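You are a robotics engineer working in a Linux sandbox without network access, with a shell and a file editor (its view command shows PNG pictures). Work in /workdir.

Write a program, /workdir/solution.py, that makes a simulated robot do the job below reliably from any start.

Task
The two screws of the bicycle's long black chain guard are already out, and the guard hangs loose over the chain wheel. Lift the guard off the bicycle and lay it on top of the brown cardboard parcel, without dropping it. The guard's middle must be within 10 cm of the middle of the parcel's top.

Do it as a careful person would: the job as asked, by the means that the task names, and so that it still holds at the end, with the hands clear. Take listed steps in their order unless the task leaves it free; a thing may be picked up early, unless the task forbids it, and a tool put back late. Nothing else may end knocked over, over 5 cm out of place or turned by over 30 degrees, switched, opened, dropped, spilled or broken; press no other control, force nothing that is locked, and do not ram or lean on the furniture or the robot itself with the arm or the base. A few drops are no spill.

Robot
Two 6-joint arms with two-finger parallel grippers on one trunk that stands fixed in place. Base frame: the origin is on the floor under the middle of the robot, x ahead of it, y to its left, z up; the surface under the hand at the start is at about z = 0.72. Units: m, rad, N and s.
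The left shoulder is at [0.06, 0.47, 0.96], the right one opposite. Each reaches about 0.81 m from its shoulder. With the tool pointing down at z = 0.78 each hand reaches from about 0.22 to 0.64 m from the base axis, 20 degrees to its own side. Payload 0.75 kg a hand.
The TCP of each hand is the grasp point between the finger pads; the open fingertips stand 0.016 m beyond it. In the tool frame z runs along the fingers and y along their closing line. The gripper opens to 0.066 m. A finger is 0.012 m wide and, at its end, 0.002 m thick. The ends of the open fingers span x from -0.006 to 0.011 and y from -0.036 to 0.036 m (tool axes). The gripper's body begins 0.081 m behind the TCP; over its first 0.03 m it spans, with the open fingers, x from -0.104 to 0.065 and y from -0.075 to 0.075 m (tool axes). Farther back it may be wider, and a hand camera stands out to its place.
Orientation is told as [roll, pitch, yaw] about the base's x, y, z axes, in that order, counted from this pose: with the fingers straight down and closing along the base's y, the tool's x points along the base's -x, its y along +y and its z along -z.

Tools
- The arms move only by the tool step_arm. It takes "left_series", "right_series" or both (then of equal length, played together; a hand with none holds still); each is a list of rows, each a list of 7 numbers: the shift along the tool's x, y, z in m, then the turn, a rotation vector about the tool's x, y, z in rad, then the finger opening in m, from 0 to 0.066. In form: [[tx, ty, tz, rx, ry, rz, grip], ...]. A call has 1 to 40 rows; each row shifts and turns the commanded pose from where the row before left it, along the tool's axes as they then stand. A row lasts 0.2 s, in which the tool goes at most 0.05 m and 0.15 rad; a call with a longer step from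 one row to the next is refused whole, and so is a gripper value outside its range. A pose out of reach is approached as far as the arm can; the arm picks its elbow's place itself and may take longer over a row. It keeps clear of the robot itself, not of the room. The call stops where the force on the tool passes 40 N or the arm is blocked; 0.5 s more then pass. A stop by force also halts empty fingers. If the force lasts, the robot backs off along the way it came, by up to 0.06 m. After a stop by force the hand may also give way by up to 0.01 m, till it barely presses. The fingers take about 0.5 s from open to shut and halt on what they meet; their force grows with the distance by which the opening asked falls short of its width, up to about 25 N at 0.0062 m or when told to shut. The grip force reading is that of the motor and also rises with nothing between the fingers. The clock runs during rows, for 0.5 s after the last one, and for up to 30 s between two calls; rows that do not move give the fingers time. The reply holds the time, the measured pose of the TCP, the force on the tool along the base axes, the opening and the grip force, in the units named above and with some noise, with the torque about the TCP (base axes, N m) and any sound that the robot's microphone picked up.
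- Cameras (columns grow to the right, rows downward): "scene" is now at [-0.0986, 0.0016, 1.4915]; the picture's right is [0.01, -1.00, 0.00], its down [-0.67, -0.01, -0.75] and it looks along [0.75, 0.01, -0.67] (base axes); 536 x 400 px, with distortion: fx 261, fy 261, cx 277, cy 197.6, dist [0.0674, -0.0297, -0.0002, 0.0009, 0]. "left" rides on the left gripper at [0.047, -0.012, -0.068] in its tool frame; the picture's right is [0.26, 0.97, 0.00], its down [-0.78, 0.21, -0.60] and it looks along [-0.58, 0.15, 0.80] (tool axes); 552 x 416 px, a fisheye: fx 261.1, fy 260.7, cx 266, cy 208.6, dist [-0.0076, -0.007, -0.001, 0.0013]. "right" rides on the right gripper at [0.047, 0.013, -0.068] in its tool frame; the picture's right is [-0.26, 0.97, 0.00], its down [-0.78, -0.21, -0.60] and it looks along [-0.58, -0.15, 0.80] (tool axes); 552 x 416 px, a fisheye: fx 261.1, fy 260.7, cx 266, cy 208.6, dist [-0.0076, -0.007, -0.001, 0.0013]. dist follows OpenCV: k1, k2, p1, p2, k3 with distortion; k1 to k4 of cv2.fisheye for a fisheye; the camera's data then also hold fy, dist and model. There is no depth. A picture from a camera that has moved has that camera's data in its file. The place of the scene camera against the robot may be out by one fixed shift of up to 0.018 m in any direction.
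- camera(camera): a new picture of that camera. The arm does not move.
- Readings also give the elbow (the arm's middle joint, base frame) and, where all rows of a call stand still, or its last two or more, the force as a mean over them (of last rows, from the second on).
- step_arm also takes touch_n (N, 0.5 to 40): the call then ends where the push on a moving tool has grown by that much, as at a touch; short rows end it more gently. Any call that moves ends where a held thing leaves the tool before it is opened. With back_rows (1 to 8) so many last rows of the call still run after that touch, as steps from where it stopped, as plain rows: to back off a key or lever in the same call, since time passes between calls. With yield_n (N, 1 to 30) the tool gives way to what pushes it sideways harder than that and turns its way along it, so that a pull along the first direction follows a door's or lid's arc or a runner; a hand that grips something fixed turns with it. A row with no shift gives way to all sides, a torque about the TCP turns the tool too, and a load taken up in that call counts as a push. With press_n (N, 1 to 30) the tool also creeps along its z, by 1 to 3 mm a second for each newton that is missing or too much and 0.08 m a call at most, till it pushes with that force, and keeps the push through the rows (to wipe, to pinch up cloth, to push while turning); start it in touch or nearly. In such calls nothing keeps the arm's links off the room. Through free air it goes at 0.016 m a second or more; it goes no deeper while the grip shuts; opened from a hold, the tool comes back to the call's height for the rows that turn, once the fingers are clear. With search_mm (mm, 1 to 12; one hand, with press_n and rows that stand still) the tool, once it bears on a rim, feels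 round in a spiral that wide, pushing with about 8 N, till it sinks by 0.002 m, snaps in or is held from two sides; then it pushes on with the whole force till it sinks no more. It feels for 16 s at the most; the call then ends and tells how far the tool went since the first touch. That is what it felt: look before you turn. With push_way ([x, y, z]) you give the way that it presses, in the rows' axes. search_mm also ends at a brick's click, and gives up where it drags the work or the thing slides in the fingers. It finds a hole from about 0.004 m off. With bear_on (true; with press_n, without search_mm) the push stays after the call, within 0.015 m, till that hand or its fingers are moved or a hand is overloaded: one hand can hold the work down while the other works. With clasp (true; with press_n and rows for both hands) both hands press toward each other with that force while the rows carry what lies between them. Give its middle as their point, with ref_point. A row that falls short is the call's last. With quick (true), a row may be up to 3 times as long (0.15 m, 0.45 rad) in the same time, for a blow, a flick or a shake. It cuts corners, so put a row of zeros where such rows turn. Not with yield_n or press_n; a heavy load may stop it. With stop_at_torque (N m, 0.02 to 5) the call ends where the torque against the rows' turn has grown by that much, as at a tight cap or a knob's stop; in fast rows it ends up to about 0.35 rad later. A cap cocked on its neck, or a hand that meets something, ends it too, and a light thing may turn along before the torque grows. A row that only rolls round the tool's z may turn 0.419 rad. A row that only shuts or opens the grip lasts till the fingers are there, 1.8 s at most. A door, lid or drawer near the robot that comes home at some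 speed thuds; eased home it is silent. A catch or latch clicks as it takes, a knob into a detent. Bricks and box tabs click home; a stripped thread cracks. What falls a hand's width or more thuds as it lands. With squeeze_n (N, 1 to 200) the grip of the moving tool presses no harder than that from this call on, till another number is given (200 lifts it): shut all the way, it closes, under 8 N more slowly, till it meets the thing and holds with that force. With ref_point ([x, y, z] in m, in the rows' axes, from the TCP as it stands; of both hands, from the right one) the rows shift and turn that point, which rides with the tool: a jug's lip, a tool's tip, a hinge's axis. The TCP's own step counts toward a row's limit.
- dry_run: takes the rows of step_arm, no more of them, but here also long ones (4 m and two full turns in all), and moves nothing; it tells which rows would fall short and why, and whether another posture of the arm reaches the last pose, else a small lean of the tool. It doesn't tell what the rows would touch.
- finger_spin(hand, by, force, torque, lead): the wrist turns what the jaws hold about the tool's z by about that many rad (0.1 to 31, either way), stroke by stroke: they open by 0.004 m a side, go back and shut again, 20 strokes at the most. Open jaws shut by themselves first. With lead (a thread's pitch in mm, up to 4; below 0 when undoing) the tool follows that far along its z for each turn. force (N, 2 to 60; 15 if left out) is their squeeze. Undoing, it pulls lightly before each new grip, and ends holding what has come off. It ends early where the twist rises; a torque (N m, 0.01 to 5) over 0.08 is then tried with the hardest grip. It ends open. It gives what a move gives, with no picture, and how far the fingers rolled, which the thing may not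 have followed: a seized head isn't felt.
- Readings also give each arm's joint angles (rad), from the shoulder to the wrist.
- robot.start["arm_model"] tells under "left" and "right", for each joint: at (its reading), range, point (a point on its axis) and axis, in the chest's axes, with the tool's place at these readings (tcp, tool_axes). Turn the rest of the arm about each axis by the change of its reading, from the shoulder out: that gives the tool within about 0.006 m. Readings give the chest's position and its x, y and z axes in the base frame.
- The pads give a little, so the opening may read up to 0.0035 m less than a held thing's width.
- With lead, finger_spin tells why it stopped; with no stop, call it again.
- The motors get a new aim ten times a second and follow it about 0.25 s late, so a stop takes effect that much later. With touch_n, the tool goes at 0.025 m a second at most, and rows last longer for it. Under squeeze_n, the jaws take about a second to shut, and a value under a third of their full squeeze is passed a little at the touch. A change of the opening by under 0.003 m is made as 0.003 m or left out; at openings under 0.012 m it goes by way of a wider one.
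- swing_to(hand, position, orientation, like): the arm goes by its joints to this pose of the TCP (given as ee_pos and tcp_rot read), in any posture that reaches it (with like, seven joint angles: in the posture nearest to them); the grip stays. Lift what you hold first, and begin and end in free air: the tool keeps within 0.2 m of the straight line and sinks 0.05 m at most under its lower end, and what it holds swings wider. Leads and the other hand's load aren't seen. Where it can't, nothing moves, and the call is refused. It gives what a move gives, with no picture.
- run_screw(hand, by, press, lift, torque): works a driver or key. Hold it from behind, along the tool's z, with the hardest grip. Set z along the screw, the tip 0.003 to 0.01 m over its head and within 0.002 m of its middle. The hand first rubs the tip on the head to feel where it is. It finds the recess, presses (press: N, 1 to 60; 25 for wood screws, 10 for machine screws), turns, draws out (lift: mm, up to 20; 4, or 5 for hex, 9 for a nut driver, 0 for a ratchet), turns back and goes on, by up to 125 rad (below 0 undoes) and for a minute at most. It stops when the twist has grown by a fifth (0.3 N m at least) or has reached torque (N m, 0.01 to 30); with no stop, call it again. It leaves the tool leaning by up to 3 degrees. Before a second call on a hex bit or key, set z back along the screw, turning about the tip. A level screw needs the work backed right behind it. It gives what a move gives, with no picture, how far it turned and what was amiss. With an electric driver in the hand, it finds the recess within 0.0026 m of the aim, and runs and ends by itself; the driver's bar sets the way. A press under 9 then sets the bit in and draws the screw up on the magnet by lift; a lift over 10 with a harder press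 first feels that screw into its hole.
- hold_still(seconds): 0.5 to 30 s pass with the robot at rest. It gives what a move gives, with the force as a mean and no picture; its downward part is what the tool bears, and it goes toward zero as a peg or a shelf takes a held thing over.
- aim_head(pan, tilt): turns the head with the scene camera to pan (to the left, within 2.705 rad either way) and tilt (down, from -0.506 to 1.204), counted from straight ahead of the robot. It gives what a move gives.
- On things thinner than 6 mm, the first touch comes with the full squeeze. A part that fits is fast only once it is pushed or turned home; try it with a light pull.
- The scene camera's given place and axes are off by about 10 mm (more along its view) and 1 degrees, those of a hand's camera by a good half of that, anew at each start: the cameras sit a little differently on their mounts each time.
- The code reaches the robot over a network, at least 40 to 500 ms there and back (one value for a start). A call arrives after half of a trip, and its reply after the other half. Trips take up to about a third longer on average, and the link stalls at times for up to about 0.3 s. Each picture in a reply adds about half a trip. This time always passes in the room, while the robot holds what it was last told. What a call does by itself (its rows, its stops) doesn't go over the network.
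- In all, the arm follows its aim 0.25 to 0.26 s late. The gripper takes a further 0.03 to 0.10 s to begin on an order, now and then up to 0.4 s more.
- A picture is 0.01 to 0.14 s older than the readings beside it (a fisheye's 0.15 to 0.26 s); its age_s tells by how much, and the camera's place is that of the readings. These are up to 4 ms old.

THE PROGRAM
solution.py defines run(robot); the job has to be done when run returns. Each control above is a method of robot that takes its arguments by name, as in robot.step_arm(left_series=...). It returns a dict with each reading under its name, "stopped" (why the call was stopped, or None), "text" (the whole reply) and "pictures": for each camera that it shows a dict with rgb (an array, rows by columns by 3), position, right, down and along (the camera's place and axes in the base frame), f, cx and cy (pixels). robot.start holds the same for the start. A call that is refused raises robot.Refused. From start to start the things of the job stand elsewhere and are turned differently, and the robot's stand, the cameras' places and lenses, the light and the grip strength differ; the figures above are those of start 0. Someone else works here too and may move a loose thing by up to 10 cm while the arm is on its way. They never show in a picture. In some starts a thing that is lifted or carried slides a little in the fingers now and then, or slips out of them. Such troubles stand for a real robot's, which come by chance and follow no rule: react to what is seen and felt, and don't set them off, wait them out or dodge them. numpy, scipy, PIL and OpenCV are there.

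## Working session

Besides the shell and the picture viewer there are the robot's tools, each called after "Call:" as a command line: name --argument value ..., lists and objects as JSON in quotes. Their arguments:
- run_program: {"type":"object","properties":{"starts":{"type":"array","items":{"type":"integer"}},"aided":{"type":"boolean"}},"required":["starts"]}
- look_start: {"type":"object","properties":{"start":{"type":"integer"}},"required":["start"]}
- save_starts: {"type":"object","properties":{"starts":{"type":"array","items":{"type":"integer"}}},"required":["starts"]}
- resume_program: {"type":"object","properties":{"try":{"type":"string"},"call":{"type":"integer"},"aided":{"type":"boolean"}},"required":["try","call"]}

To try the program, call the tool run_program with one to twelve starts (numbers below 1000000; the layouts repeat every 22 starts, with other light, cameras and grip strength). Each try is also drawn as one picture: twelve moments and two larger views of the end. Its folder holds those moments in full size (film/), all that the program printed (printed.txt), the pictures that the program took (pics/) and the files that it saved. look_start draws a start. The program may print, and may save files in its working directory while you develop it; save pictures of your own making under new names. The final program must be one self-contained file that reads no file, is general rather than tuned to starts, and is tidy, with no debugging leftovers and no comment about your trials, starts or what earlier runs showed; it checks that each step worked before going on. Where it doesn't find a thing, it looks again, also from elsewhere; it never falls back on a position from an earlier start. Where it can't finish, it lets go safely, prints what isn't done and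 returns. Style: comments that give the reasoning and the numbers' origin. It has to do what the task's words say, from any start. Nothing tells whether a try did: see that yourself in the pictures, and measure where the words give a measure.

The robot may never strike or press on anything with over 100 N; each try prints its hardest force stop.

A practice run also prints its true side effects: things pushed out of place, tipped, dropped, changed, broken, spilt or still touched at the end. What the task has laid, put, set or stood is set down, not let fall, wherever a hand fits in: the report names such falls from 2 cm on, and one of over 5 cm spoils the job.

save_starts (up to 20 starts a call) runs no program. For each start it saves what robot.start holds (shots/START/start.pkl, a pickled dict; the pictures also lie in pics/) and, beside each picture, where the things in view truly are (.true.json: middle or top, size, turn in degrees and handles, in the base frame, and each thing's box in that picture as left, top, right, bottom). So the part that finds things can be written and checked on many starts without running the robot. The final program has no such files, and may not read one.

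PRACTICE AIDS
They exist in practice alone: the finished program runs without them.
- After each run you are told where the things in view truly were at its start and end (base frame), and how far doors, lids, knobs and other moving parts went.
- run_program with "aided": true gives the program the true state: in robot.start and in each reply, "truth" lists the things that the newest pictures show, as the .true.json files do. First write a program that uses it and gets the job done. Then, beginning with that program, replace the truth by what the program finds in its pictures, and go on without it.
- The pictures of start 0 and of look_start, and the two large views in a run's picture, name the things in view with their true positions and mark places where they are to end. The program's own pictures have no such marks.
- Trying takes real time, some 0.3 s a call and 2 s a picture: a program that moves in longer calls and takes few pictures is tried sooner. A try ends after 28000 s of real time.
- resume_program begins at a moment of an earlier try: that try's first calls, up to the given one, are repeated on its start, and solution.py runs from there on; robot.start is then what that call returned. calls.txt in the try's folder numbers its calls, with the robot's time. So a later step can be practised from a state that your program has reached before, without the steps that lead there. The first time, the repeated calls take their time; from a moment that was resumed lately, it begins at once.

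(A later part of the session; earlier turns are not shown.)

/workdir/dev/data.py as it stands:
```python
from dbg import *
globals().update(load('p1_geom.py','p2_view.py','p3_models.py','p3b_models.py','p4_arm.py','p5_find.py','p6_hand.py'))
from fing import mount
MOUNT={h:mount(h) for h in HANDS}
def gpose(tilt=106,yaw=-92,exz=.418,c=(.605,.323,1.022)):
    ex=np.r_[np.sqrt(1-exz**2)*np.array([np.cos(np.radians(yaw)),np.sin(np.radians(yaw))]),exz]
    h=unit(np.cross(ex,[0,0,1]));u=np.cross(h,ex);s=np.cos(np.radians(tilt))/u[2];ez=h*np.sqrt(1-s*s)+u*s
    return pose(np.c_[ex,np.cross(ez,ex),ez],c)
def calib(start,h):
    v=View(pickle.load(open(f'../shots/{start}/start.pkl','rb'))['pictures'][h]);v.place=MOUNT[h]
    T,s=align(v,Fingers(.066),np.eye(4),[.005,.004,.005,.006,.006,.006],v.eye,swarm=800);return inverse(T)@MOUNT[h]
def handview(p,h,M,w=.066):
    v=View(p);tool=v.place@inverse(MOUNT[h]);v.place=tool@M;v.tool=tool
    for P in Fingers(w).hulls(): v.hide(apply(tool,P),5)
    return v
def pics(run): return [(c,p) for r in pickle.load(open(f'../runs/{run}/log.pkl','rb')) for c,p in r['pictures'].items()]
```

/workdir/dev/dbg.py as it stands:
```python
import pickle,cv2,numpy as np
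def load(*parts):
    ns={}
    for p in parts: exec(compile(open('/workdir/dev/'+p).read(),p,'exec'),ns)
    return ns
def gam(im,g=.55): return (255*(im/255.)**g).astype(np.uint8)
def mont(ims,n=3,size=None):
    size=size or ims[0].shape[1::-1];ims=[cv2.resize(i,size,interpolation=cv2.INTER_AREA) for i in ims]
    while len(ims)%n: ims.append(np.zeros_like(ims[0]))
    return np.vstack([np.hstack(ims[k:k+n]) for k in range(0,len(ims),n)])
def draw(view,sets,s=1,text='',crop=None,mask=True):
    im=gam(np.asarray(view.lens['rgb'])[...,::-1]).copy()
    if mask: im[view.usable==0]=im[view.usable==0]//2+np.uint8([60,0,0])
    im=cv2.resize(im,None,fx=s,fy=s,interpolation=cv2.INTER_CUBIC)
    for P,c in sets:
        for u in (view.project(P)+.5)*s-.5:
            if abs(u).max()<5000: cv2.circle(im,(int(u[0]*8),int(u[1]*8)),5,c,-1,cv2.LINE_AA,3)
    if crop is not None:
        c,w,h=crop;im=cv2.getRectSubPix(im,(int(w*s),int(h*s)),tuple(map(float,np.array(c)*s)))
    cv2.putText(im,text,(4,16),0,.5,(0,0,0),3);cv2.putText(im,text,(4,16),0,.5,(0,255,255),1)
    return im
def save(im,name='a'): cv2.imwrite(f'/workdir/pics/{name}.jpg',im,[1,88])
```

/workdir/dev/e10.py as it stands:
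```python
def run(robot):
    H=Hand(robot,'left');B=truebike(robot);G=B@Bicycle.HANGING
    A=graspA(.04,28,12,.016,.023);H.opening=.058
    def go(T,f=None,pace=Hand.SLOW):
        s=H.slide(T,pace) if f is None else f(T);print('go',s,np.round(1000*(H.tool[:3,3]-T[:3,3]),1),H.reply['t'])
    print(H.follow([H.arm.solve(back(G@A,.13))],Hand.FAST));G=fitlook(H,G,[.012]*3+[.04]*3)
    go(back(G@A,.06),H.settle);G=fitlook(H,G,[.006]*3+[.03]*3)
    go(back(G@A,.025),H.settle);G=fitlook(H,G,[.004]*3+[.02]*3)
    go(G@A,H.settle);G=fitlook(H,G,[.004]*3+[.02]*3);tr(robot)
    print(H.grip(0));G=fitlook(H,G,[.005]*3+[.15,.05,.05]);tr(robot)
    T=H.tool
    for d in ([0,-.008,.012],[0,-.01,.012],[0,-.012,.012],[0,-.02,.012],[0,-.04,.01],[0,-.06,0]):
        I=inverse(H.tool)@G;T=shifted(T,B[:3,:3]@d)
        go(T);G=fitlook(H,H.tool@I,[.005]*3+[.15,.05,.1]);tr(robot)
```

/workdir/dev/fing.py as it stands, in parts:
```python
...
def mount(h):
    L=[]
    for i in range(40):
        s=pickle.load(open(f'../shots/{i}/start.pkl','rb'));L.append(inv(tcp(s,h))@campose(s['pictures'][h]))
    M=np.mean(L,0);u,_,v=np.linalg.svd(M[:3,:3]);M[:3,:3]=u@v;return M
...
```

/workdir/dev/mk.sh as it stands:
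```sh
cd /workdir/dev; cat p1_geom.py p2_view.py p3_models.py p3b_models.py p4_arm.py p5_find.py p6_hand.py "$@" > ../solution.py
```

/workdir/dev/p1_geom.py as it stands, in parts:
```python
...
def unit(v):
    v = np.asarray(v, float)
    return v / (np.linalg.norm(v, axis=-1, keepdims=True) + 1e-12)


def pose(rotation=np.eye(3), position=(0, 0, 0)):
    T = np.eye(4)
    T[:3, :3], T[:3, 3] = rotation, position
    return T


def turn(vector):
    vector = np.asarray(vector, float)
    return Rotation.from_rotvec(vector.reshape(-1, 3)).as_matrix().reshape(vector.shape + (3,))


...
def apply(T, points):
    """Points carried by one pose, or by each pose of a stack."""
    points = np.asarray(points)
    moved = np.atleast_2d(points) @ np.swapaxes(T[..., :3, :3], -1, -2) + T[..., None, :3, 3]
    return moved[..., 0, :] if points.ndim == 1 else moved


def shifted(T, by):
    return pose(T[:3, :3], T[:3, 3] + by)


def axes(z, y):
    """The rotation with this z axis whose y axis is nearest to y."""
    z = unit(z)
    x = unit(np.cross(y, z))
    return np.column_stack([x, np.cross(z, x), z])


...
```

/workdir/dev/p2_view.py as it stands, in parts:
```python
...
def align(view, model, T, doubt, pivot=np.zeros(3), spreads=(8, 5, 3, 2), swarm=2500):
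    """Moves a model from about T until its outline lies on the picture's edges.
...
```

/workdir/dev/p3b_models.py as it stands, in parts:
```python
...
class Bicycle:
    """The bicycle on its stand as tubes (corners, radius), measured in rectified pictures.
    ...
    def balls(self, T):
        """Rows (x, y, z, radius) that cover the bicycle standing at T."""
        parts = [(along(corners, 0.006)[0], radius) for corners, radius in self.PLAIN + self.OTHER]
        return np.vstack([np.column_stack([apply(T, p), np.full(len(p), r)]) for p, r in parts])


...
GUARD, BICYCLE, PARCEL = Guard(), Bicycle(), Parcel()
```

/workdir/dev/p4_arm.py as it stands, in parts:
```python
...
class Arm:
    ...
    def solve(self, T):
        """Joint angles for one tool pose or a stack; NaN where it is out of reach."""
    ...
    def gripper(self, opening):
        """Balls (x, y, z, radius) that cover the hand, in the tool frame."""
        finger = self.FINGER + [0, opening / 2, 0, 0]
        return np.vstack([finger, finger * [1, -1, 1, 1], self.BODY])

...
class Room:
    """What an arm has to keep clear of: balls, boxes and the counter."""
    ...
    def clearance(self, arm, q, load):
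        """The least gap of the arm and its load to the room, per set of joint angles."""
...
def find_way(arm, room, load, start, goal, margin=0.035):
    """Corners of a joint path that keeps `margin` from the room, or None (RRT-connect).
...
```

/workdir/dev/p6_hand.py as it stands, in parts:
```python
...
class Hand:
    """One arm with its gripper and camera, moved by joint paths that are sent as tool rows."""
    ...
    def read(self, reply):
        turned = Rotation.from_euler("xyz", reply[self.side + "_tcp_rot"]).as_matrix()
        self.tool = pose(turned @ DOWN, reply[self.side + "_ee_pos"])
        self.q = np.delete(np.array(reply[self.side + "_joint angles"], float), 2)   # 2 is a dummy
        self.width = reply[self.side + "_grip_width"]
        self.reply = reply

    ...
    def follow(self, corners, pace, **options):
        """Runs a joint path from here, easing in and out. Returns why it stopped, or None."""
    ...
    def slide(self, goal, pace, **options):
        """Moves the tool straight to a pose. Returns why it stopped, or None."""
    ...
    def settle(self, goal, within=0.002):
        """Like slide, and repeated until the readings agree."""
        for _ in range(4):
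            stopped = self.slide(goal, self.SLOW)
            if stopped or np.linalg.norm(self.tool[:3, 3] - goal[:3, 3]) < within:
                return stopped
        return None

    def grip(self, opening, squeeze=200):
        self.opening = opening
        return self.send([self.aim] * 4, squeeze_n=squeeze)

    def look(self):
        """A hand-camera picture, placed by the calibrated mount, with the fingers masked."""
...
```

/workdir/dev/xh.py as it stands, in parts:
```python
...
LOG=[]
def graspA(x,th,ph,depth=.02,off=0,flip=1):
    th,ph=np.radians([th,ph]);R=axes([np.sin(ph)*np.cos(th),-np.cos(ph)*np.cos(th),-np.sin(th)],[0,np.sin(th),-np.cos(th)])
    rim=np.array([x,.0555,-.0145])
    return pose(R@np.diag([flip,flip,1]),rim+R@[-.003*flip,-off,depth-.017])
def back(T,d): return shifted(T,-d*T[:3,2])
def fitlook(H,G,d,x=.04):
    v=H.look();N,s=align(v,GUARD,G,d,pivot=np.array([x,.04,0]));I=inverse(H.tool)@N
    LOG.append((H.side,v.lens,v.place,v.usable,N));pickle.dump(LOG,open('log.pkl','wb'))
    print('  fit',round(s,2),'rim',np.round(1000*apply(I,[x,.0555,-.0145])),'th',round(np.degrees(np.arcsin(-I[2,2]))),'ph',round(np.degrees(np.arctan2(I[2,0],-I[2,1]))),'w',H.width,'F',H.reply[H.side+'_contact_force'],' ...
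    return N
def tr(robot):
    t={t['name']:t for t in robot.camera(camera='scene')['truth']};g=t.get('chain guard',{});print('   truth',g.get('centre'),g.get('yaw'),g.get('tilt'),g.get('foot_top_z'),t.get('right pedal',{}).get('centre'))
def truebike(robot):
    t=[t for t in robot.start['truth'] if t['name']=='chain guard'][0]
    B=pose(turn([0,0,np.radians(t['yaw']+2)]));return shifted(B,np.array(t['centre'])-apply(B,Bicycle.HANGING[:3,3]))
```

Call:
run_program --starts '[0]' --aided true

```text
start 0: the program ran to its end; ended at 54 s after 43 calls; force stops 1, the hardest at 40 N; side effects: chain guard is still touched; picture: runs/013_start0/film.png
truly, at the start (base frame, m): chain guard middle [0.605, 0.323, 1.022], turned -92.0 degrees; parcel middle [0.441, -0.056, 0.795], turned 61.0 degrees; rear guard bracket middle [0.599, 0.437, 1.11], turned to 0.0 degrees (shut 0.0, open 0.0); right pedal middle [0.512, 0.332, 0.942], turned to 0.0 degrees (shut 0.0, open 360.0); front wheel middle [0.622, -0.421, 1.063], turned to -0.6 degrees (shut 0.0, open 360.0); rear sprocket middle [0.615, 0.697, 1.112], turned to -2.3 degrees (shut 0.0, open 360.0); rear brake stirrup middle [0.659, 0.342, 1.053], slid to -0.0 (shut 0.0, open 0.004); rear wheel middle [0.662, 0.697, 1.112], turned to 0.0 degrees (shut 0.0, open 360.0); flat screwdriver middle [0.406, -0.474, 0.731], turned -30.0 degrees
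truly, at the end (base frame, m): chain guard middle [0.473, 0.324, 1.084], turned -92.0 degrees; parcel middle [0.441, -0.056, 0.795], turned 61.0 degrees; rear brake stirrup middle [0.659, 0.342, 1.053], slid to -0.0 (shut 0.0, open 0.004); pedal crank middle [0.649, 0.197, 1.058], turned to -23.0 degrees (shut 0.0, open 360.0); right pedal middle [0.512, 0.278, 0.9], turned to 0.0 degrees (shut 0.0, open 360.0); front wheel middle [0.622, -0.421, 1.062], turned to -0.6 degrees (shut 0.0, open 360.0); long brake rod middle [0.639, 0.015, 1.269], slid to -0.0 (shut -0.001, open 0.005); bicycle middle [0.662, 0.424, 1.34], turned -90.0 degrees; left pedal middle [0.811, 0.116, 1.216], turned to 0.0 degrees (shut 0.0, open 360.0); flat screwdriver middle [0.406, -0.474, 0.731], turned -30.0 degrees; rear sprocket middle [0.615, 0.697, 1.112], turned to -55.3 degrees (shut 0.0, open 360.0)
truly, parts that move: rear guard bracket turns from 0 (shut) to 0 (open) degrees: 0 at the start, 0 to 0 on the way, 0 at the end; right pedal turns from 0 (shut) to 360 (open) degrees: 0 at the start, 0 to 0 on the way, 0 at the end; front wheel turns from 0 (shut) to 360 (open) degrees: -0.6 at the start, -0.6 to -0.6 on the way, -0.6 at the end; rear sprocket turns from 0 (shut) to 360 (open) degrees: -2.3 at the start, -55.3 to -2.3 on the way, -55.3 at the end; rear brake stirrup slides from 0 (shut) to 4 (open) mm: -0 at the start, -0 to -0 on the way, -0 at the end; rear wheel turns from 0 (shut) to 360 (open) degrees: 0 at the start, 0 to 0 on the way, 0 at the end; pedal crank turns from 0 (shut) to 360 (open) degrees: -1 at the start, -23 to -1 on the way, -23 at the end; long brake rod slides from -1 (shut) to 5 (open) mm: -0 at the start, -0 to -0 on the way, -0 at the end
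None
  fit 0.81 rim [ -1.  19. 131.] th 28 ph 13 w 0.0581 F [0.9, 1.9, 7.4] bias [0, -11, 5, 10, -6, -6]
go None [-0.7 -0.1  0.3] 11.7
  fit 0.82 rim [ 3. 24. 64.] th 28 ph 12 w 0.0581 F [6.1, 0.1, -3.7] bias [-2, -12, 0, 9, -3, -2]
go None [ 0.4  0.  -0.4] 17.0
  fit 0.76 rim [ 2. 24. 26.] th 28 ph 12 w 0.0581 F [-14.6, 4.3, -3.4] bias [-2, -13, -1, 15, -6, -6]
go None [-0.5  0.7  0.8] 20.8
  fit 0.76 rim [ 3. 23.  3.] th 28 ph 12 w 0.0581 F [-14.4, 3.8, -1.2] bias [-1, -12, -2, 15, -7, -6]
   truth [0.605, 0.323, 1.022] -92.0 106 [0.865, 1.178] [0.512, 0.332, 0.942]
None
  fit 0.79 rim [ 4. 21.  3.] th 28 ph 12 w 0.0418 F [-10.4, 1.3, 1.1] bias [-1, -12, -2, 15, -7, -6]
   truth [0.605, 0.323, 1.021] -92.0 107 [0.865, 1.178] [0.512, 0.329, 0.939]
go None [  5.2   1.  -10.6] 27.6
  fit 0.82 rim [ 4. 20.  4.] th 26 ph 11 w 0.0396 F [27.1, -4.4, -6.3] bias [0, -32, 1, 11, 1, -5]
   truth [0.605, 0.324, 1.021] -93.0 110 [0.866, 1.177] [0.512, 0.319, 0.928]
go stopped in row 6 (left hand): the force on the tool passed its limit at 40 N (the readings are from after the stop); the commanded pose is now the measured one [ 11.5   3.  -20.6] 31.3
  fit 0.88 rim [ 4. 18.  5.] th 21 ph 10 w 0.0365 F [1.1, -1.5, 1.0] bias [0, 0, 0, 0, 0, 0]
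   truth [0.607, 0.325, 1.022] -94.0 115 [0.868, 1.176] [0.512, 0.297, 0.911]
go None [  2.7   2.2 -13.5] 36.4
  fit 0.73 rim [ 2. 14.  3.] th -5 ph 15 w 0.0328 F [17.7, -0.5, -4.1] bias [3, -19, 2, 17, -9, 6]
   truth [0.594, 0.33, 1.045] -93.0 125 [0.916, 1.173] [0.512, 0.278, 0.9]
go None [-2.6 -3.2 -0.4] 41.0
  fit 0.91 rim [ 4. 15.  3.] th 0 ph 13 w 0.0315 F [17.5, -4.3, 1.1] bias [-1, -17, -3, 10, -9, -3]
   truth [0.571, 0.321, 1.07] -91.0 128 [0.924, 1.216] [0.512, 0.278, 0.9]
go None [ 0.8 -0.1  3.6] 45.4
  fit 0.94 rim [ 4. 15.  3.] th 0 ph 13 w 0.0315 F [17.3, -4.3, -0.7] bias [0, -16, 2, 5, -10, -6]
   truth [0.535, 0.324, 1.085] -92.0 129 [0.94, 1.229] [0.512, 0.278, 0.9]
go None [-1.7  0.2  2.9] 51.3
  fit 0.8 rim [ 4. 16.  3.] th 1 ph 13 w 0.0315 F [15.8, -3.3, 3.2] bias [1, -8, -2, -3, -4, 0]
   truth [0.473, 0.324, 1.084] -92.0 129 [0.94, 1.228] [0.512, 0.278, 0.9]
```

```bash
cd /workdir/dev; python3 - <<'EOF'
s=open('e10.py').read()
s=s.replace("([0,-.008,.012],[0,-.01,.012],[0,-.012,.012],[0,-.02,.012],[0,-.04,.01],[0,-.06,0])","([0,0,.01],[0,0,.01],[0,-.002,.01],[0,-.01,.01],[0,-.02,.01],[0,-.04,.0])")
s=s.replace("graspA(.04,28,12,.016,.023)","graspA(.04,26,12,.018,.021)").replace("H.opening=.058","H.opening=.056")
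open('e10.py','w').write(s)
EOF
sh mk.sh xh.py e10.py
```

```text
(no output)
```

Call:
run_program --starts '[0]' --aided true

```text
start 0: the program ran to its end; ended at 52 s after 42 calls; force stops 0; side effects: chain guard is still touched; picture: runs/014_start0/film.png
truly, at the start (base frame, m): chain guard middle [0.605, 0.323, 1.022], turned -92.0 degrees; parcel middle [0.441, -0.056, 0.795], turned 61.0 degrees; rear guard bracket middle [0.599, 0.437, 1.11], turned to 0.0 degrees (shut 0.0, open 0.0); right pedal middle [0.512, 0.332, 0.942], turned to 0.0 degrees (shut 0.0, open 360.0); front wheel middle [0.622, -0.421, 1.063], turned to -0.6 degrees (shut 0.0, open 360.0); rear sprocket middle [0.615, 0.697, 1.112], turned to -2.3 degrees (shut 0.0, open 360.0); rear brake stirrup middle [0.659, 0.342, 1.053], slid to -0.0 (shut 0.0, open 0.004); rear wheel middle [0.662, 0.697, 1.112], turned to 0.0 degrees (shut 0.0, open 360.0); flat screwdriver middle [0.406, -0.474, 0.731], turned -30.0 degrees
truly, at the end (base frame, m): chain guard middle [0.557, 0.324, 1.077], turned -93.0 degrees; parcel middle [0.441, -0.056, 0.795], turned 61.0 degrees; rear brake stirrup middle [0.659, 0.342, 1.053], slid to -0.0 (shut 0.0, open 0.004); pedal crank middle [0.649, 0.197, 1.058], turned to -3.2 degrees (shut 0.0, open 360.0); right pedal middle [0.512, 0.327, 0.937], turned to 0.0 degrees (shut 0.0, open 360.0); front guard bracket middle [0.607, 0.1, 1.087], turned to 0.0 degrees (shut 0.0, open 0.0); front wheel middle [0.622, -0.421, 1.062], turned to -0.6 degrees (shut 0.0, open 360.0); long brake rod middle [0.639, 0.015, 1.269], slid to -0.0 (shut -0.001, open 0.005); bicycle middle [0.662, 0.424, 1.34], turned -90.0 degrees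; left pedal middle [0.811, 0.067, 1.18], turned to 0.0 degrees (shut 0.0, open 360.0); rear sprocket middle [0.615, 0.697, 1.112], turned to -7.7 degrees (shut 0.0, open 360.0); rear wheel middle [0.662, 0.697, 1.112], turned to 0.0 degrees (shut 0.0, open 360.0); flat screwdriver middle [0.406, -0.474, 0.731], turned -30.0 degrees
truly, parts that move: rear guard bracket turns from 0 (shut) to 0 (open) degrees: 0 at the start, 0 to 0 on the way, 0 at the end; right pedal turns from 0 (shut) to 360 (open) degrees: 0 at the start, 0 to 0 on the way, 0 at the end; front wheel turns from 0 (shut) to 360 (open) degrees: -0.6 at the start, -0.6 to -0.6 on the way, -0.6 at the end; rear sprocket turns from 0 (shut) to 360 (open) degrees: -2.3 at the start, -7.7 to -2.3 on the way, -7.7 at the end; rear brake stirrup slides from 0 (shut) to 4 (open) mm: -0 at the start, -0 to -0 on the way, -0 at the end; rear wheel turns from 0 (shut) to 360 (open) degrees: 0 at the start, 0 to 0 on the way, 0 at the end; pedal crank turns from 0 (shut) to 360 (open) degrees: -1 at the start, -3.2 to -1 on the way, -3.2 at the end; long brake rod slides from -1 (shut) to 5 (open) mm: -0 at the start, -0 to -0 on the way, -0 at the end
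None
  fit 0.81 rim [  1.  17. 128.] th 26 ph 12 w 0.0561 F [-0.9, 0.9, 4.9] bias [-1, -8, 2, 10, -4, -7]
go None [ 0.2 -0.7  0.5] 11.5
  fit 0.81 rim [ 4. 22. 60.] th 26 ph 12 w 0.0561 F [1.5, -0.3, -9.0] bias [-1, -15, -1, 5, -2, 1]
go None [-0.2  0.4 -0.1] 15.8
  fit 0.74 rim [ 3. 21. 24.] th 26 ph 12 w 0.0561 F [-14.4, 3.0, -2.4] bias [1, -18, 4, 5, -11, 2]
go None [-0.5  0.8  0.8] 19.6
  fit 0.78 rim [ 2. 21.  1.] th 26 ph 12 w 0.0561 F [-14.2, 3.6, -2.8] bias [1, -16, 3, 12, -11, -4]
   truth [0.605, 0.323, 1.022] -92.0 106 [0.865, 1.178] [0.512, 0.332, 0.942]
None
  fit 0.59 rim [ 3. 21.  1.] th 15 ph 11 w 0.0411 F [-12.4, 2.7, 2.4] bias [1, -16, 3, 12, -11, -4]
   truth [0.606, 0.323, 1.022] -92.0 107 [0.865, 1.178] [0.512, 0.33, 0.94]
go None [-1.3  0.  -9. ] 26.8
  fit 0.59 rim [ 2. 19. -1.] th 12 ph 13 w 0.0398 F [-5.9, 2.2, -15.5] bias [0, -22, -4, 20, -12, -20]
   truth [0.605, 0.324, 1.022] -92.0 108 [0.867, 1.178] [0.512, 0.328, 0.937]
go None [ -2.   -0.8 -11.4] 30.8
  fit 0.67 rim [ 2. 17. -1.] th 10 ph 14 w 0.0378 F [-9.4, 2.0, -16.5] bias [-1, -33, -9, 25, -25, -22]
   truth [0.607, 0.323, 1.03] -93.0 110 [0.88, 1.179] [0.513, 0.327, 0.938]
go None [ -2.2  -3.2 -10.8] 34.9
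  fit 0.7 rim [ 2. 17.  0.] th 6 ph 15 w 0.0372 F [-10.1, 1.4, -21.8] bias [-4, -42, -14, 28, -34, -11]
   truth [0.606, 0.324, 1.04] -93.0 111 [0.9, 1.18] [0.513, 0.327, 0.938]
go None [  6.4  -3.3 -19.9] 39.4
  fit 0.69 rim [ 3. 19.  5.] th -11 ph 14 w 0.0365 F [33.2, -5.3, -10.3] bias [-5, -45, -13, 19, -30, 4]
   truth [0.606, 0.323, 1.04] -93.0 113 [0.9, 1.18] [0.513, 0.327, 0.937]
go None [ 1.4  2.1 19. ] 44.7
  fit 0.84 rim [ 5. 17.  6.] th 3 ph 10 w 0.0308 F [19.7, -3.0, -0.5] bias [-4, -29, -1, 16, -14, -2]
   truth [0.599, 0.325, 1.094] -93.0 132 [0.941, 1.246] [0.512, 0.327, 0.937]
go None [0.5 1.4 4. ] 49.8
  fit 0.86 rim [ 4. 16.  4.] th 2 ph 10 w 0.0308 F [18.4, -4.4, 0.7] bias [-1, -24, -4, 9, -4, 3]
   truth [0.557, 0.324, 1.077] -93.0 131 [0.926, 1.229] [0.512, 0.327, 0.937]
```

```bash
cd /workdir/dev; python3 - <<'EOF'
from data import *
P=pics('008_start5');ims=[]
for c,p in P:
    if c!='scene':
        im=gam(p['rgb'][...,::-1],.5);ims.append(im)
print(len(ims));save(mont(ims[:6],3,(620,467)))
EOF
```

```text
6
```

View /workdir/pics/a.jpg

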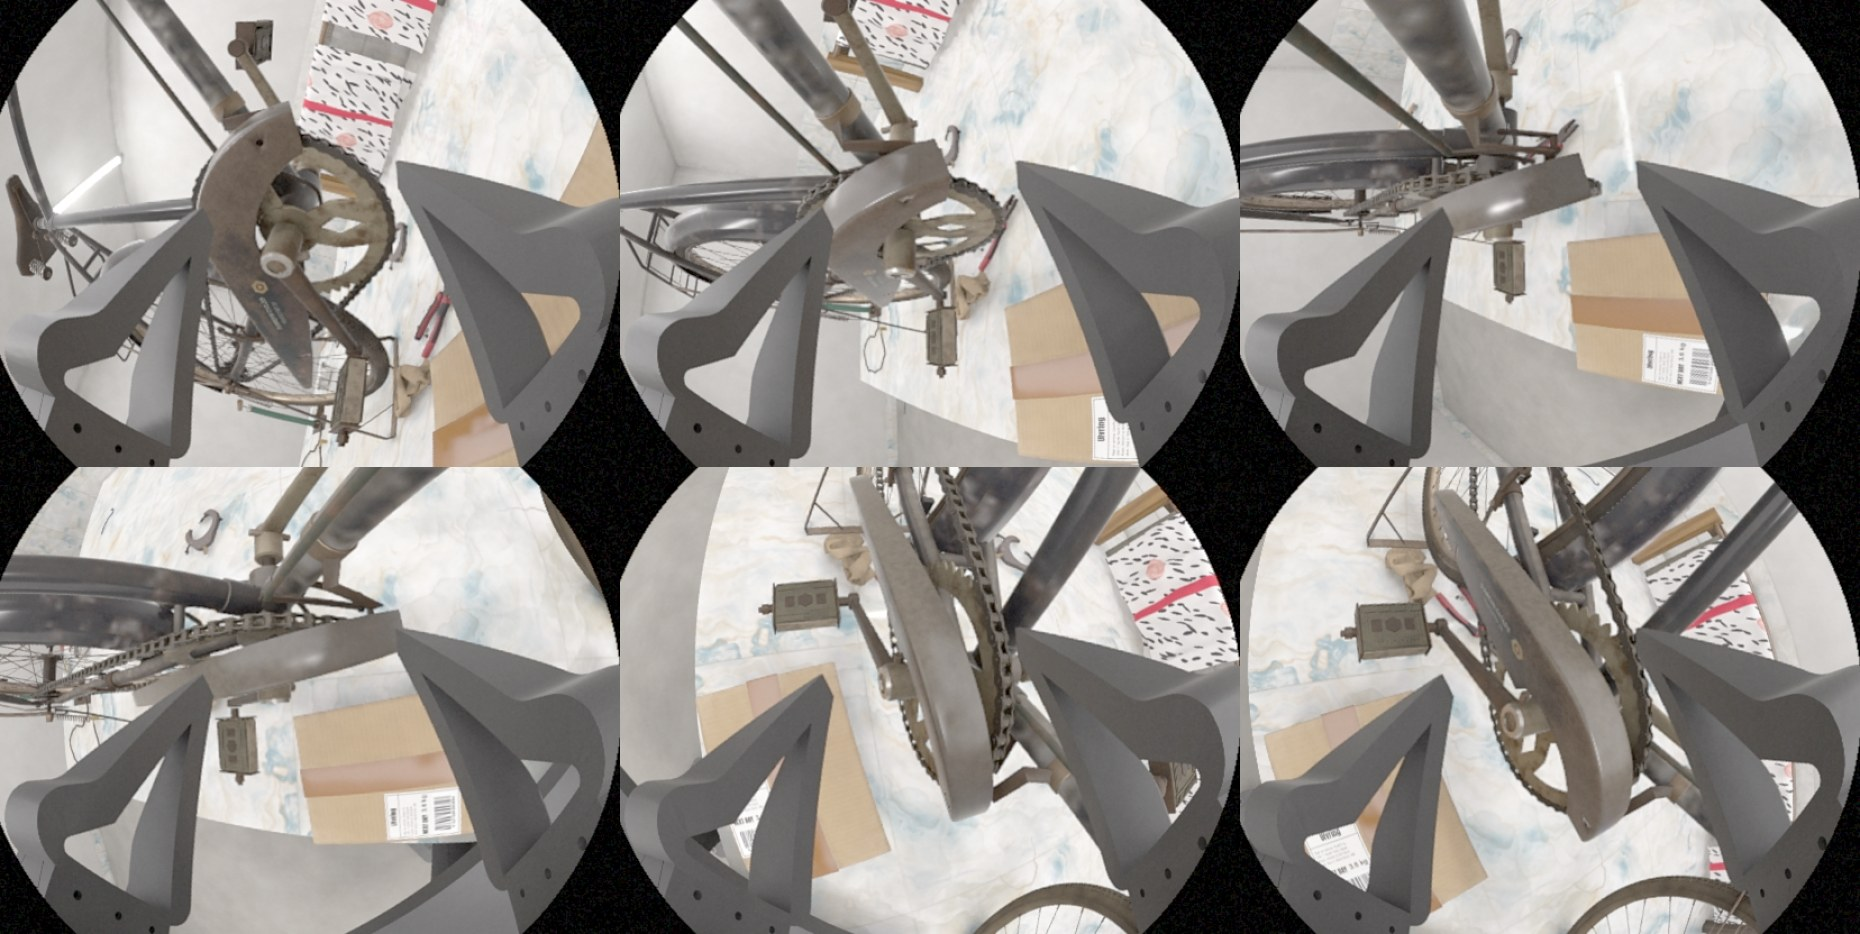

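```bash
cd /workdir/dev; cat >> xh.py <<'EOF'
def peek(H,room,target,frm,dist=.17):
    rng=np.random.default_rng(0);n=3000
    d=unit(unit(frm)+rng.normal(size=(n,3))*.12);best=None
    sight=unit(H.mount[:3,:3]@[0,-.3,1])
    Ts=np.array([pose(axes(-di,rng.normal(size=3))@axes(sight,Y).T) for di in d])
    Ts[:,:3,3]=target+dist*d-Ts[:,:3,:3]@H.mount[:3,3]
    q=H.arm.solve(Ts);ok=~np.isnan(q).any(1)
    if not ok.any(): print('no view');return
    c=room.clearance(H.arm,q[ok],H.arm.gripper(0));k=np.argmax(np.minimum(c,.03)*20+d[ok]@unit(frm)*3-.03*np.abs(q[ok]-H.q).sum(1))
    w=find_way(H.arm,room,H.arm.gripper(0),H.q,q[ok][k]);print('peek',round(c[k],3),round(d[ok][k]@unit(frm),2),w and len(w))
    if w and c[k]>.012: print(H.follow(w,Hand.FAST))
def snap(H):
    v=H.look();LOG.append((H.side,v.lens,v.place,v.usable,None));pickle.dump(LOG,open('log.pkl','wb'))
def trueparcel(robot):
    t=[t for t in robot.start['truth'] if t['name']=='parcel'][0]
    return pose(turn([0,0,np.radians(t['yaw'])]),np.array(t['centre'])+[0,0,.075])
EOF
cat > e11.py <<'EOF'
def run(robot):
    H=Hand(robot,'left');K=Hand(robot,'right');B=truebike(robot);G=B@Bicycle.HANGING;P=trueparcel(robot)
    room=Room(np.vstack([BICYCLE.balls(B),np.c_[apply(G,GUARD.body),np.full(len(GUARD.body),.005)]]),[(shifted(P,-.075*Z),np.array([.15,.11,.075]))])
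    K.grip(0);tg=apply(B,np.array([.11,-.045,1.08]))
    for f in ([1,-.5,-.6],[1,0,-.6],[1,.15,-.1]):
        peek(K,room,tg,B[:3,:3]@f,.14);snap(K)
    A=graspA(.04,26,18,.018,.021);H.opening=.056
    def go(T,f=None,pace=Hand.SLOW):
        s=H.slide(T,pace) if f is None else f(T);print('go',s,np.round(1000*(H.tool[:3,3]-T[:3,3]),1),H.reply['left_contact_force'],H.reply['left_ft_torque'])
    print(H.follow([H.arm.solve(back(G@A,.13))],Hand.FAST));G=fitlook(H,G,[.012]*3+[.04]*3)
    go(back(G@A,.04),H.settle);G=fitlook(H,G,[.006]*3+[.03]*3)
    go(G@A,H.settle)
    print(H.grip(0));snap(K);tr(robot)
    T=H.tool
    for d in ([0,0,.01],[0,0,.01],[0,-.002,.01],[0,-.005,0],[0,-.005,0],[0,-.01,0]):
        T=shifted(T,B[:3,:3]@d)
        go(T);snap(K);tr(robot)
EOF
sh mk.sh xh.py e11.py
```

```text
(no output)
```

Call:
run_program --starts '[12]' --aided true

```text
start 12: the program ran to its end; ended at 73 s after 49 calls; force stops 1, the hardest at 40 N; side effects: chain guard is still touched; picture: runs/015_start12/film.png
truly, at the start (base frame, m): chain guard middle [0.555, 0.073, 1.022], turned -92.0 degrees; parcel middle [0.434, -0.14, 0.795], turned 61.0 degrees; stand catch middle [0.53, 0.481, 1.092], turned to -0.0 degrees (shut 0.0, open 90.0); rear sprocket middle [0.565, 0.447, 1.112], turned to -2.3 degrees (shut 0.0, open 360.0); rear wheel middle [0.612, 0.447, 1.112], turned to 0.0 degrees (shut 0.0, open 360.0); front wheel middle [0.572, -0.671, 1.063], turned to -0.6 degrees (shut 0.0, open 360.0); rear guard bracket middle [0.549, 0.187, 1.11], turned to 0.0 degrees (shut 0.0, open 0.0); long brake rod middle [0.589, -0.235, 1.269], slid to -0.0 (shut -0.001, open 0.005); upper bell crank middle [0.59, -0.375, 1.423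], turned to -0.0 degrees (shut -3.0, open 15.0); bicycle stand middle [0.611, 0.43, 0.887], turned to -0.0 degrees (shut 0.0, open 72.0)
truly, at the end (base frame, m): chain guard middle [0.557, 0.076, 1.041], turned -97.0 degrees; parcel middle [0.434, -0.14, 0.795], turned 61.0 degrees; front guard bracket middle [0.558, -0.15, 1.087], turned to 0.0 degrees (shut 0.0, open 0.0); lower bell crank middle [0.588, -0.116, 1.101], turned to -0.0 degrees (shut -1.0, open 5.0); rear brake stirrup middle [0.609, 0.092, 1.053], slid to -0.0 (shut 0.0, open 0.004); pedal crank middle [0.599, -0.053, 1.058], turned to -11.8 degrees (shut 0.0, open 360.0); right pedal middle [0.462, 0.058, 0.919], turned to 0.0 degrees (shut 0.0, open 360.0); long brake rod middle [0.589, -0.235, 1.269], slid to -0.0 (shut -0.001, open 0.005); left pedal middle [0.761, -0.164, 1.197], turned to 0.0 degrees (shut 0.0, open 360.0); bicycle middle [0.612, 0.174, 1.34], turned -90.0 degrees; rear sprocket middle [0.565, 0.447, 1.112], turned to -28.2 degrees (shut 0.0, open 360.0); upper bell crank middle [0.59, -0.375, 1.423], turned to -0.0 degrees (shut -3.0, open 15.0); rear wheel middle [0.612, 0.447, 1.112], turned to 0.0 degrees (shut 0.0, open 360.0); pliers handle middle [0.687, 0.186, 0.729], turned to -0.0 degrees (shut -13.0, open 22.0); stand catch middle [0.53, 0.481, 1.092], turned to -0.0 degrees (shut 0.0, open 90.0); bicycle stand middle [0.611, 0.43, 0.887], turned to -0.0 degrees (shut 0.0, open 72.0)
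truly, parts that move: stand catch turns from 0 (shut) to 90 (open) degrees: -0 at the start, -0 to -0 on the way, -0 at the end; rear sprocket turns from 0 (shut) to 360 (open) degrees: -2.3 at the start, -28.2 to -2.3 on the way, -28.2 at the end; rear wheel turns from 0 (shut) to 360 (open) degrees: 0 at the start, 0 to 0 on the way, 0 at the end; front wheel turns from 0 (shut) to 360 (open) degrees: -0.6 at the start, -0.6 to -0.6 on the way, -0.6 at the end; rear guard bracket turns from 0 (shut) to 0 (open) degrees: 0 at the start, 0 to 0 on the way, -0 at the end; long brake rod slides from -1 (shut) to 5 (open) mm: -0 at the start, -0 to -0 on the way, -0 at the end; upper bell crank turns from -3 (shut) to 15 (open) degrees: -0 at the start, -0 to -0 on the way, -0 at the end; bicycle stand turns from 0 (shut) to 72 (open) degrees: -0 at the start, -0 to -0 on the way, -0 at the end
peek 0.028 0.99 4
None
peek 0.03 1.0 2
None
peek 0.028 1.0 3
None
None
  fit 0.67 rim [ -8.  29. 122.] th 24 ph 17 w 0.0559 F [1.4, -0.8, 6.8] bias [-4, -10, -2, 16, -3, -10]
go None [-0.  -1.5 -1.3] [13.1, -14.5, 0.7] [-0.12, -0.25, -0.01]
  fit 0.76 rim [ 3. 19. 38.] th 26 ph 18 w 0.0559 F [12.6, -14.0, 0.0] bias [-6, -22, 0, 29, -3, -18]
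go None [-0.6  0.1 -0.9] [-0.7, 0.8, 3.7] [-0.16, -0.31, -0.06]
None
   truth [0.555, 0.073, 1.021] -92.0 107 [0.865, 1.178] [0.462, 0.077, 0.937]
go None [-1.8  1.  -8.9] [-3.3, 3.8, -12.1] [-0.18, 0.37, -0.47]
   truth [0.556, 0.074, 1.022] -93.0 110 [0.866, 1.177] [0.462, 0.067, 0.926]
go None [ -2.9   1.6 -14.2] [-14.7, 13.2, -16.0] [0.08, 0.57, -0.23]
   truth [0.558, 0.075, 1.027] -94.0 113 [0.876, 1.177] [0.463, 0.062, 0.923]
go None [-5.  -6.  -9.7] [-19.1, 16.8, -21.5] [0.18, 0.25, -0.45]
   truth [0.557, 0.072, 1.042] -94.0 118 [0.906, 1.178] [0.463, 0.062, 0.924]
go None [-1.1 -6.5 -9. ] [8.1, -13.8, -2.6] [1.05, 1.11, -0.53]
   truth [0.557, 0.072, 1.043] -94.0 118 [0.907, 1.178] [0.463, 0.062, 0.923]
go None [ 1.8 -6.1 -9.1] [22.3, -27.4, -0.9] [0.82, 0.74, -0.5]
   truth [0.557, 0.072, 1.043] -95.0 121 [0.909, 1.177] [0.463, 0.062, 0.923]
go stopped in row 5 (left hand): the force on the tool passed its limit at 40 N (the readings are from after the stop); the commanded pose is now the measured one [  5.8  -1.8 -12.7] [1.5, -0.5, 0.5] [-0.02, 0.16, -0.51]
   truth [0.557, 0.076, 1.041] -97.0 127 [0.907, 1.174] [0.462, 0.058, 0.919]
```

```bash
cd /workdir/dev; python3 - <<'EOF'
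from data import *
L=pickle.load(open('../runs/015_start12/log.pkl','rb'))
ims=[cv2.resize(gam(L[i][1]['rgb'][20:260,120:420,::-1],.5),None,fx=2,fy=2,interpolation=cv2.INTER_CUBIC) for i in (0,1,2,5,7,8,9,10,11)]
save(mont(ims,3))
EOF
```

```text
(no output)
```

View /workdir/pics/a.jpg

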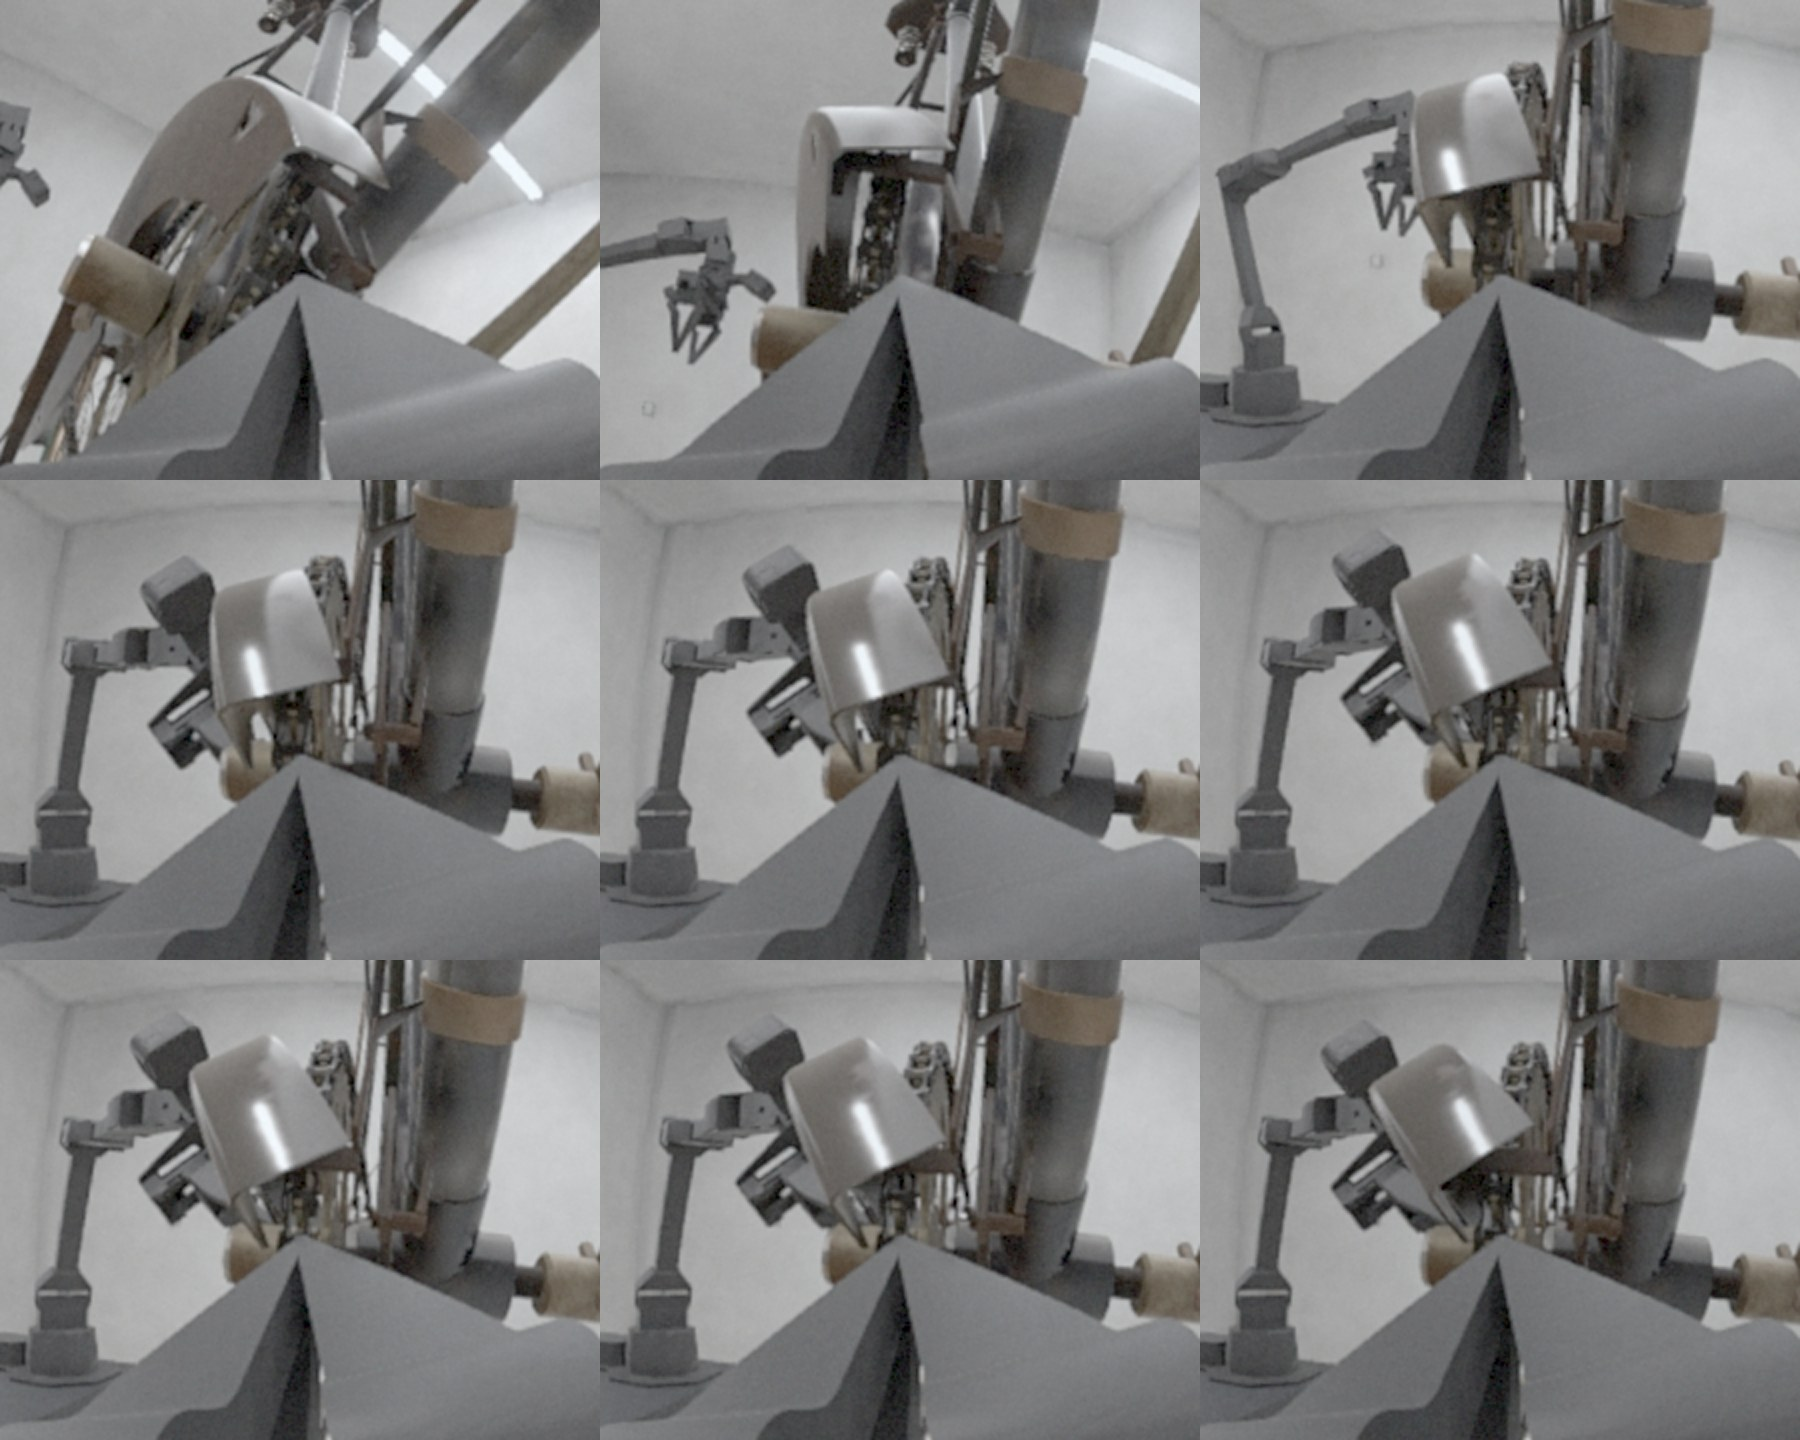

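```bash
cd /workdir/dev; cat > e12.py <<'EOF'
import os,re
def run(robot):
    k=int(re.findall(r'start(\d+)',os.getcwd())[-1])//22 if 'start' in os.getcwd() else 0
    V=[dict(d=(0,-.3,.95),n=200,lead=(0,0,0)),dict(d=(0,-.3,.95),n=10,lead=(0,0,0)),dict(d=(0,-.3,.95),n=200,lead=(0,-4,-4)),dict(d=(0,-.3,.95),n=10,lead=(0,-4,-4)),
       dict(d=(0,-.3,.95),n=200,lead=(-14,0,0)),dict(d=(.3,-.35,.9),n=15,lead=(0,-4,-4))][k%6]
    print(os.getcwd()[-14:],V)
    H=Hand(robot,'left');B=truebike(robot);G=B@Bicycle.HANGING
    A=graspA(.04,24,12,.016,.021);H.opening=.056
    def fit(G,d): return align(H.look(),GUARD,G,d,pivot=np.array([.04,.04,0]))[0]
    H.follow([H.arm.solve(back(G@A,.13))],Hand.FAST);G=fit(G,[.012]*3+[.04]*3)
    H.settle(back(G@A,.04));G=fit(G,[.006]*3+[.02]*3)
    H.settle(G@A);H.grip(0,V['n']);T0=H.tool
    d=B[:3,:3]@V['d'];out=-B[:3,1]
    for i,(sh,f) in enumerate([(d*.01,.6),(d*.02,1),(d*.03,1),(d*.045,1),(d*.05+out*.02,1),(d*.05+out*.06,1)]):
        T=pose(turn(B[:3,:3]@np.radians(V['lead'])*f)@T0[:3,:3],T0[:3,3]+sh)
        s=H.slide(T,Hand.SLOW);g=[t for t in robot.camera(camera='scene')['truth'] if t['name']=='chain guard'][0]
        print('STOP' if s else '',np.round(1000*(H.tool[:3,3]-T[:3,3])).astype(int),np.round(H.reply['left_contact_force']).astype(int),H.width,g['centre'],g['yaw'],g['tilt'],g['foot_top_z'])
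EOF
sh mk.sh xh.py e12.py
```

```text
(no output)
```

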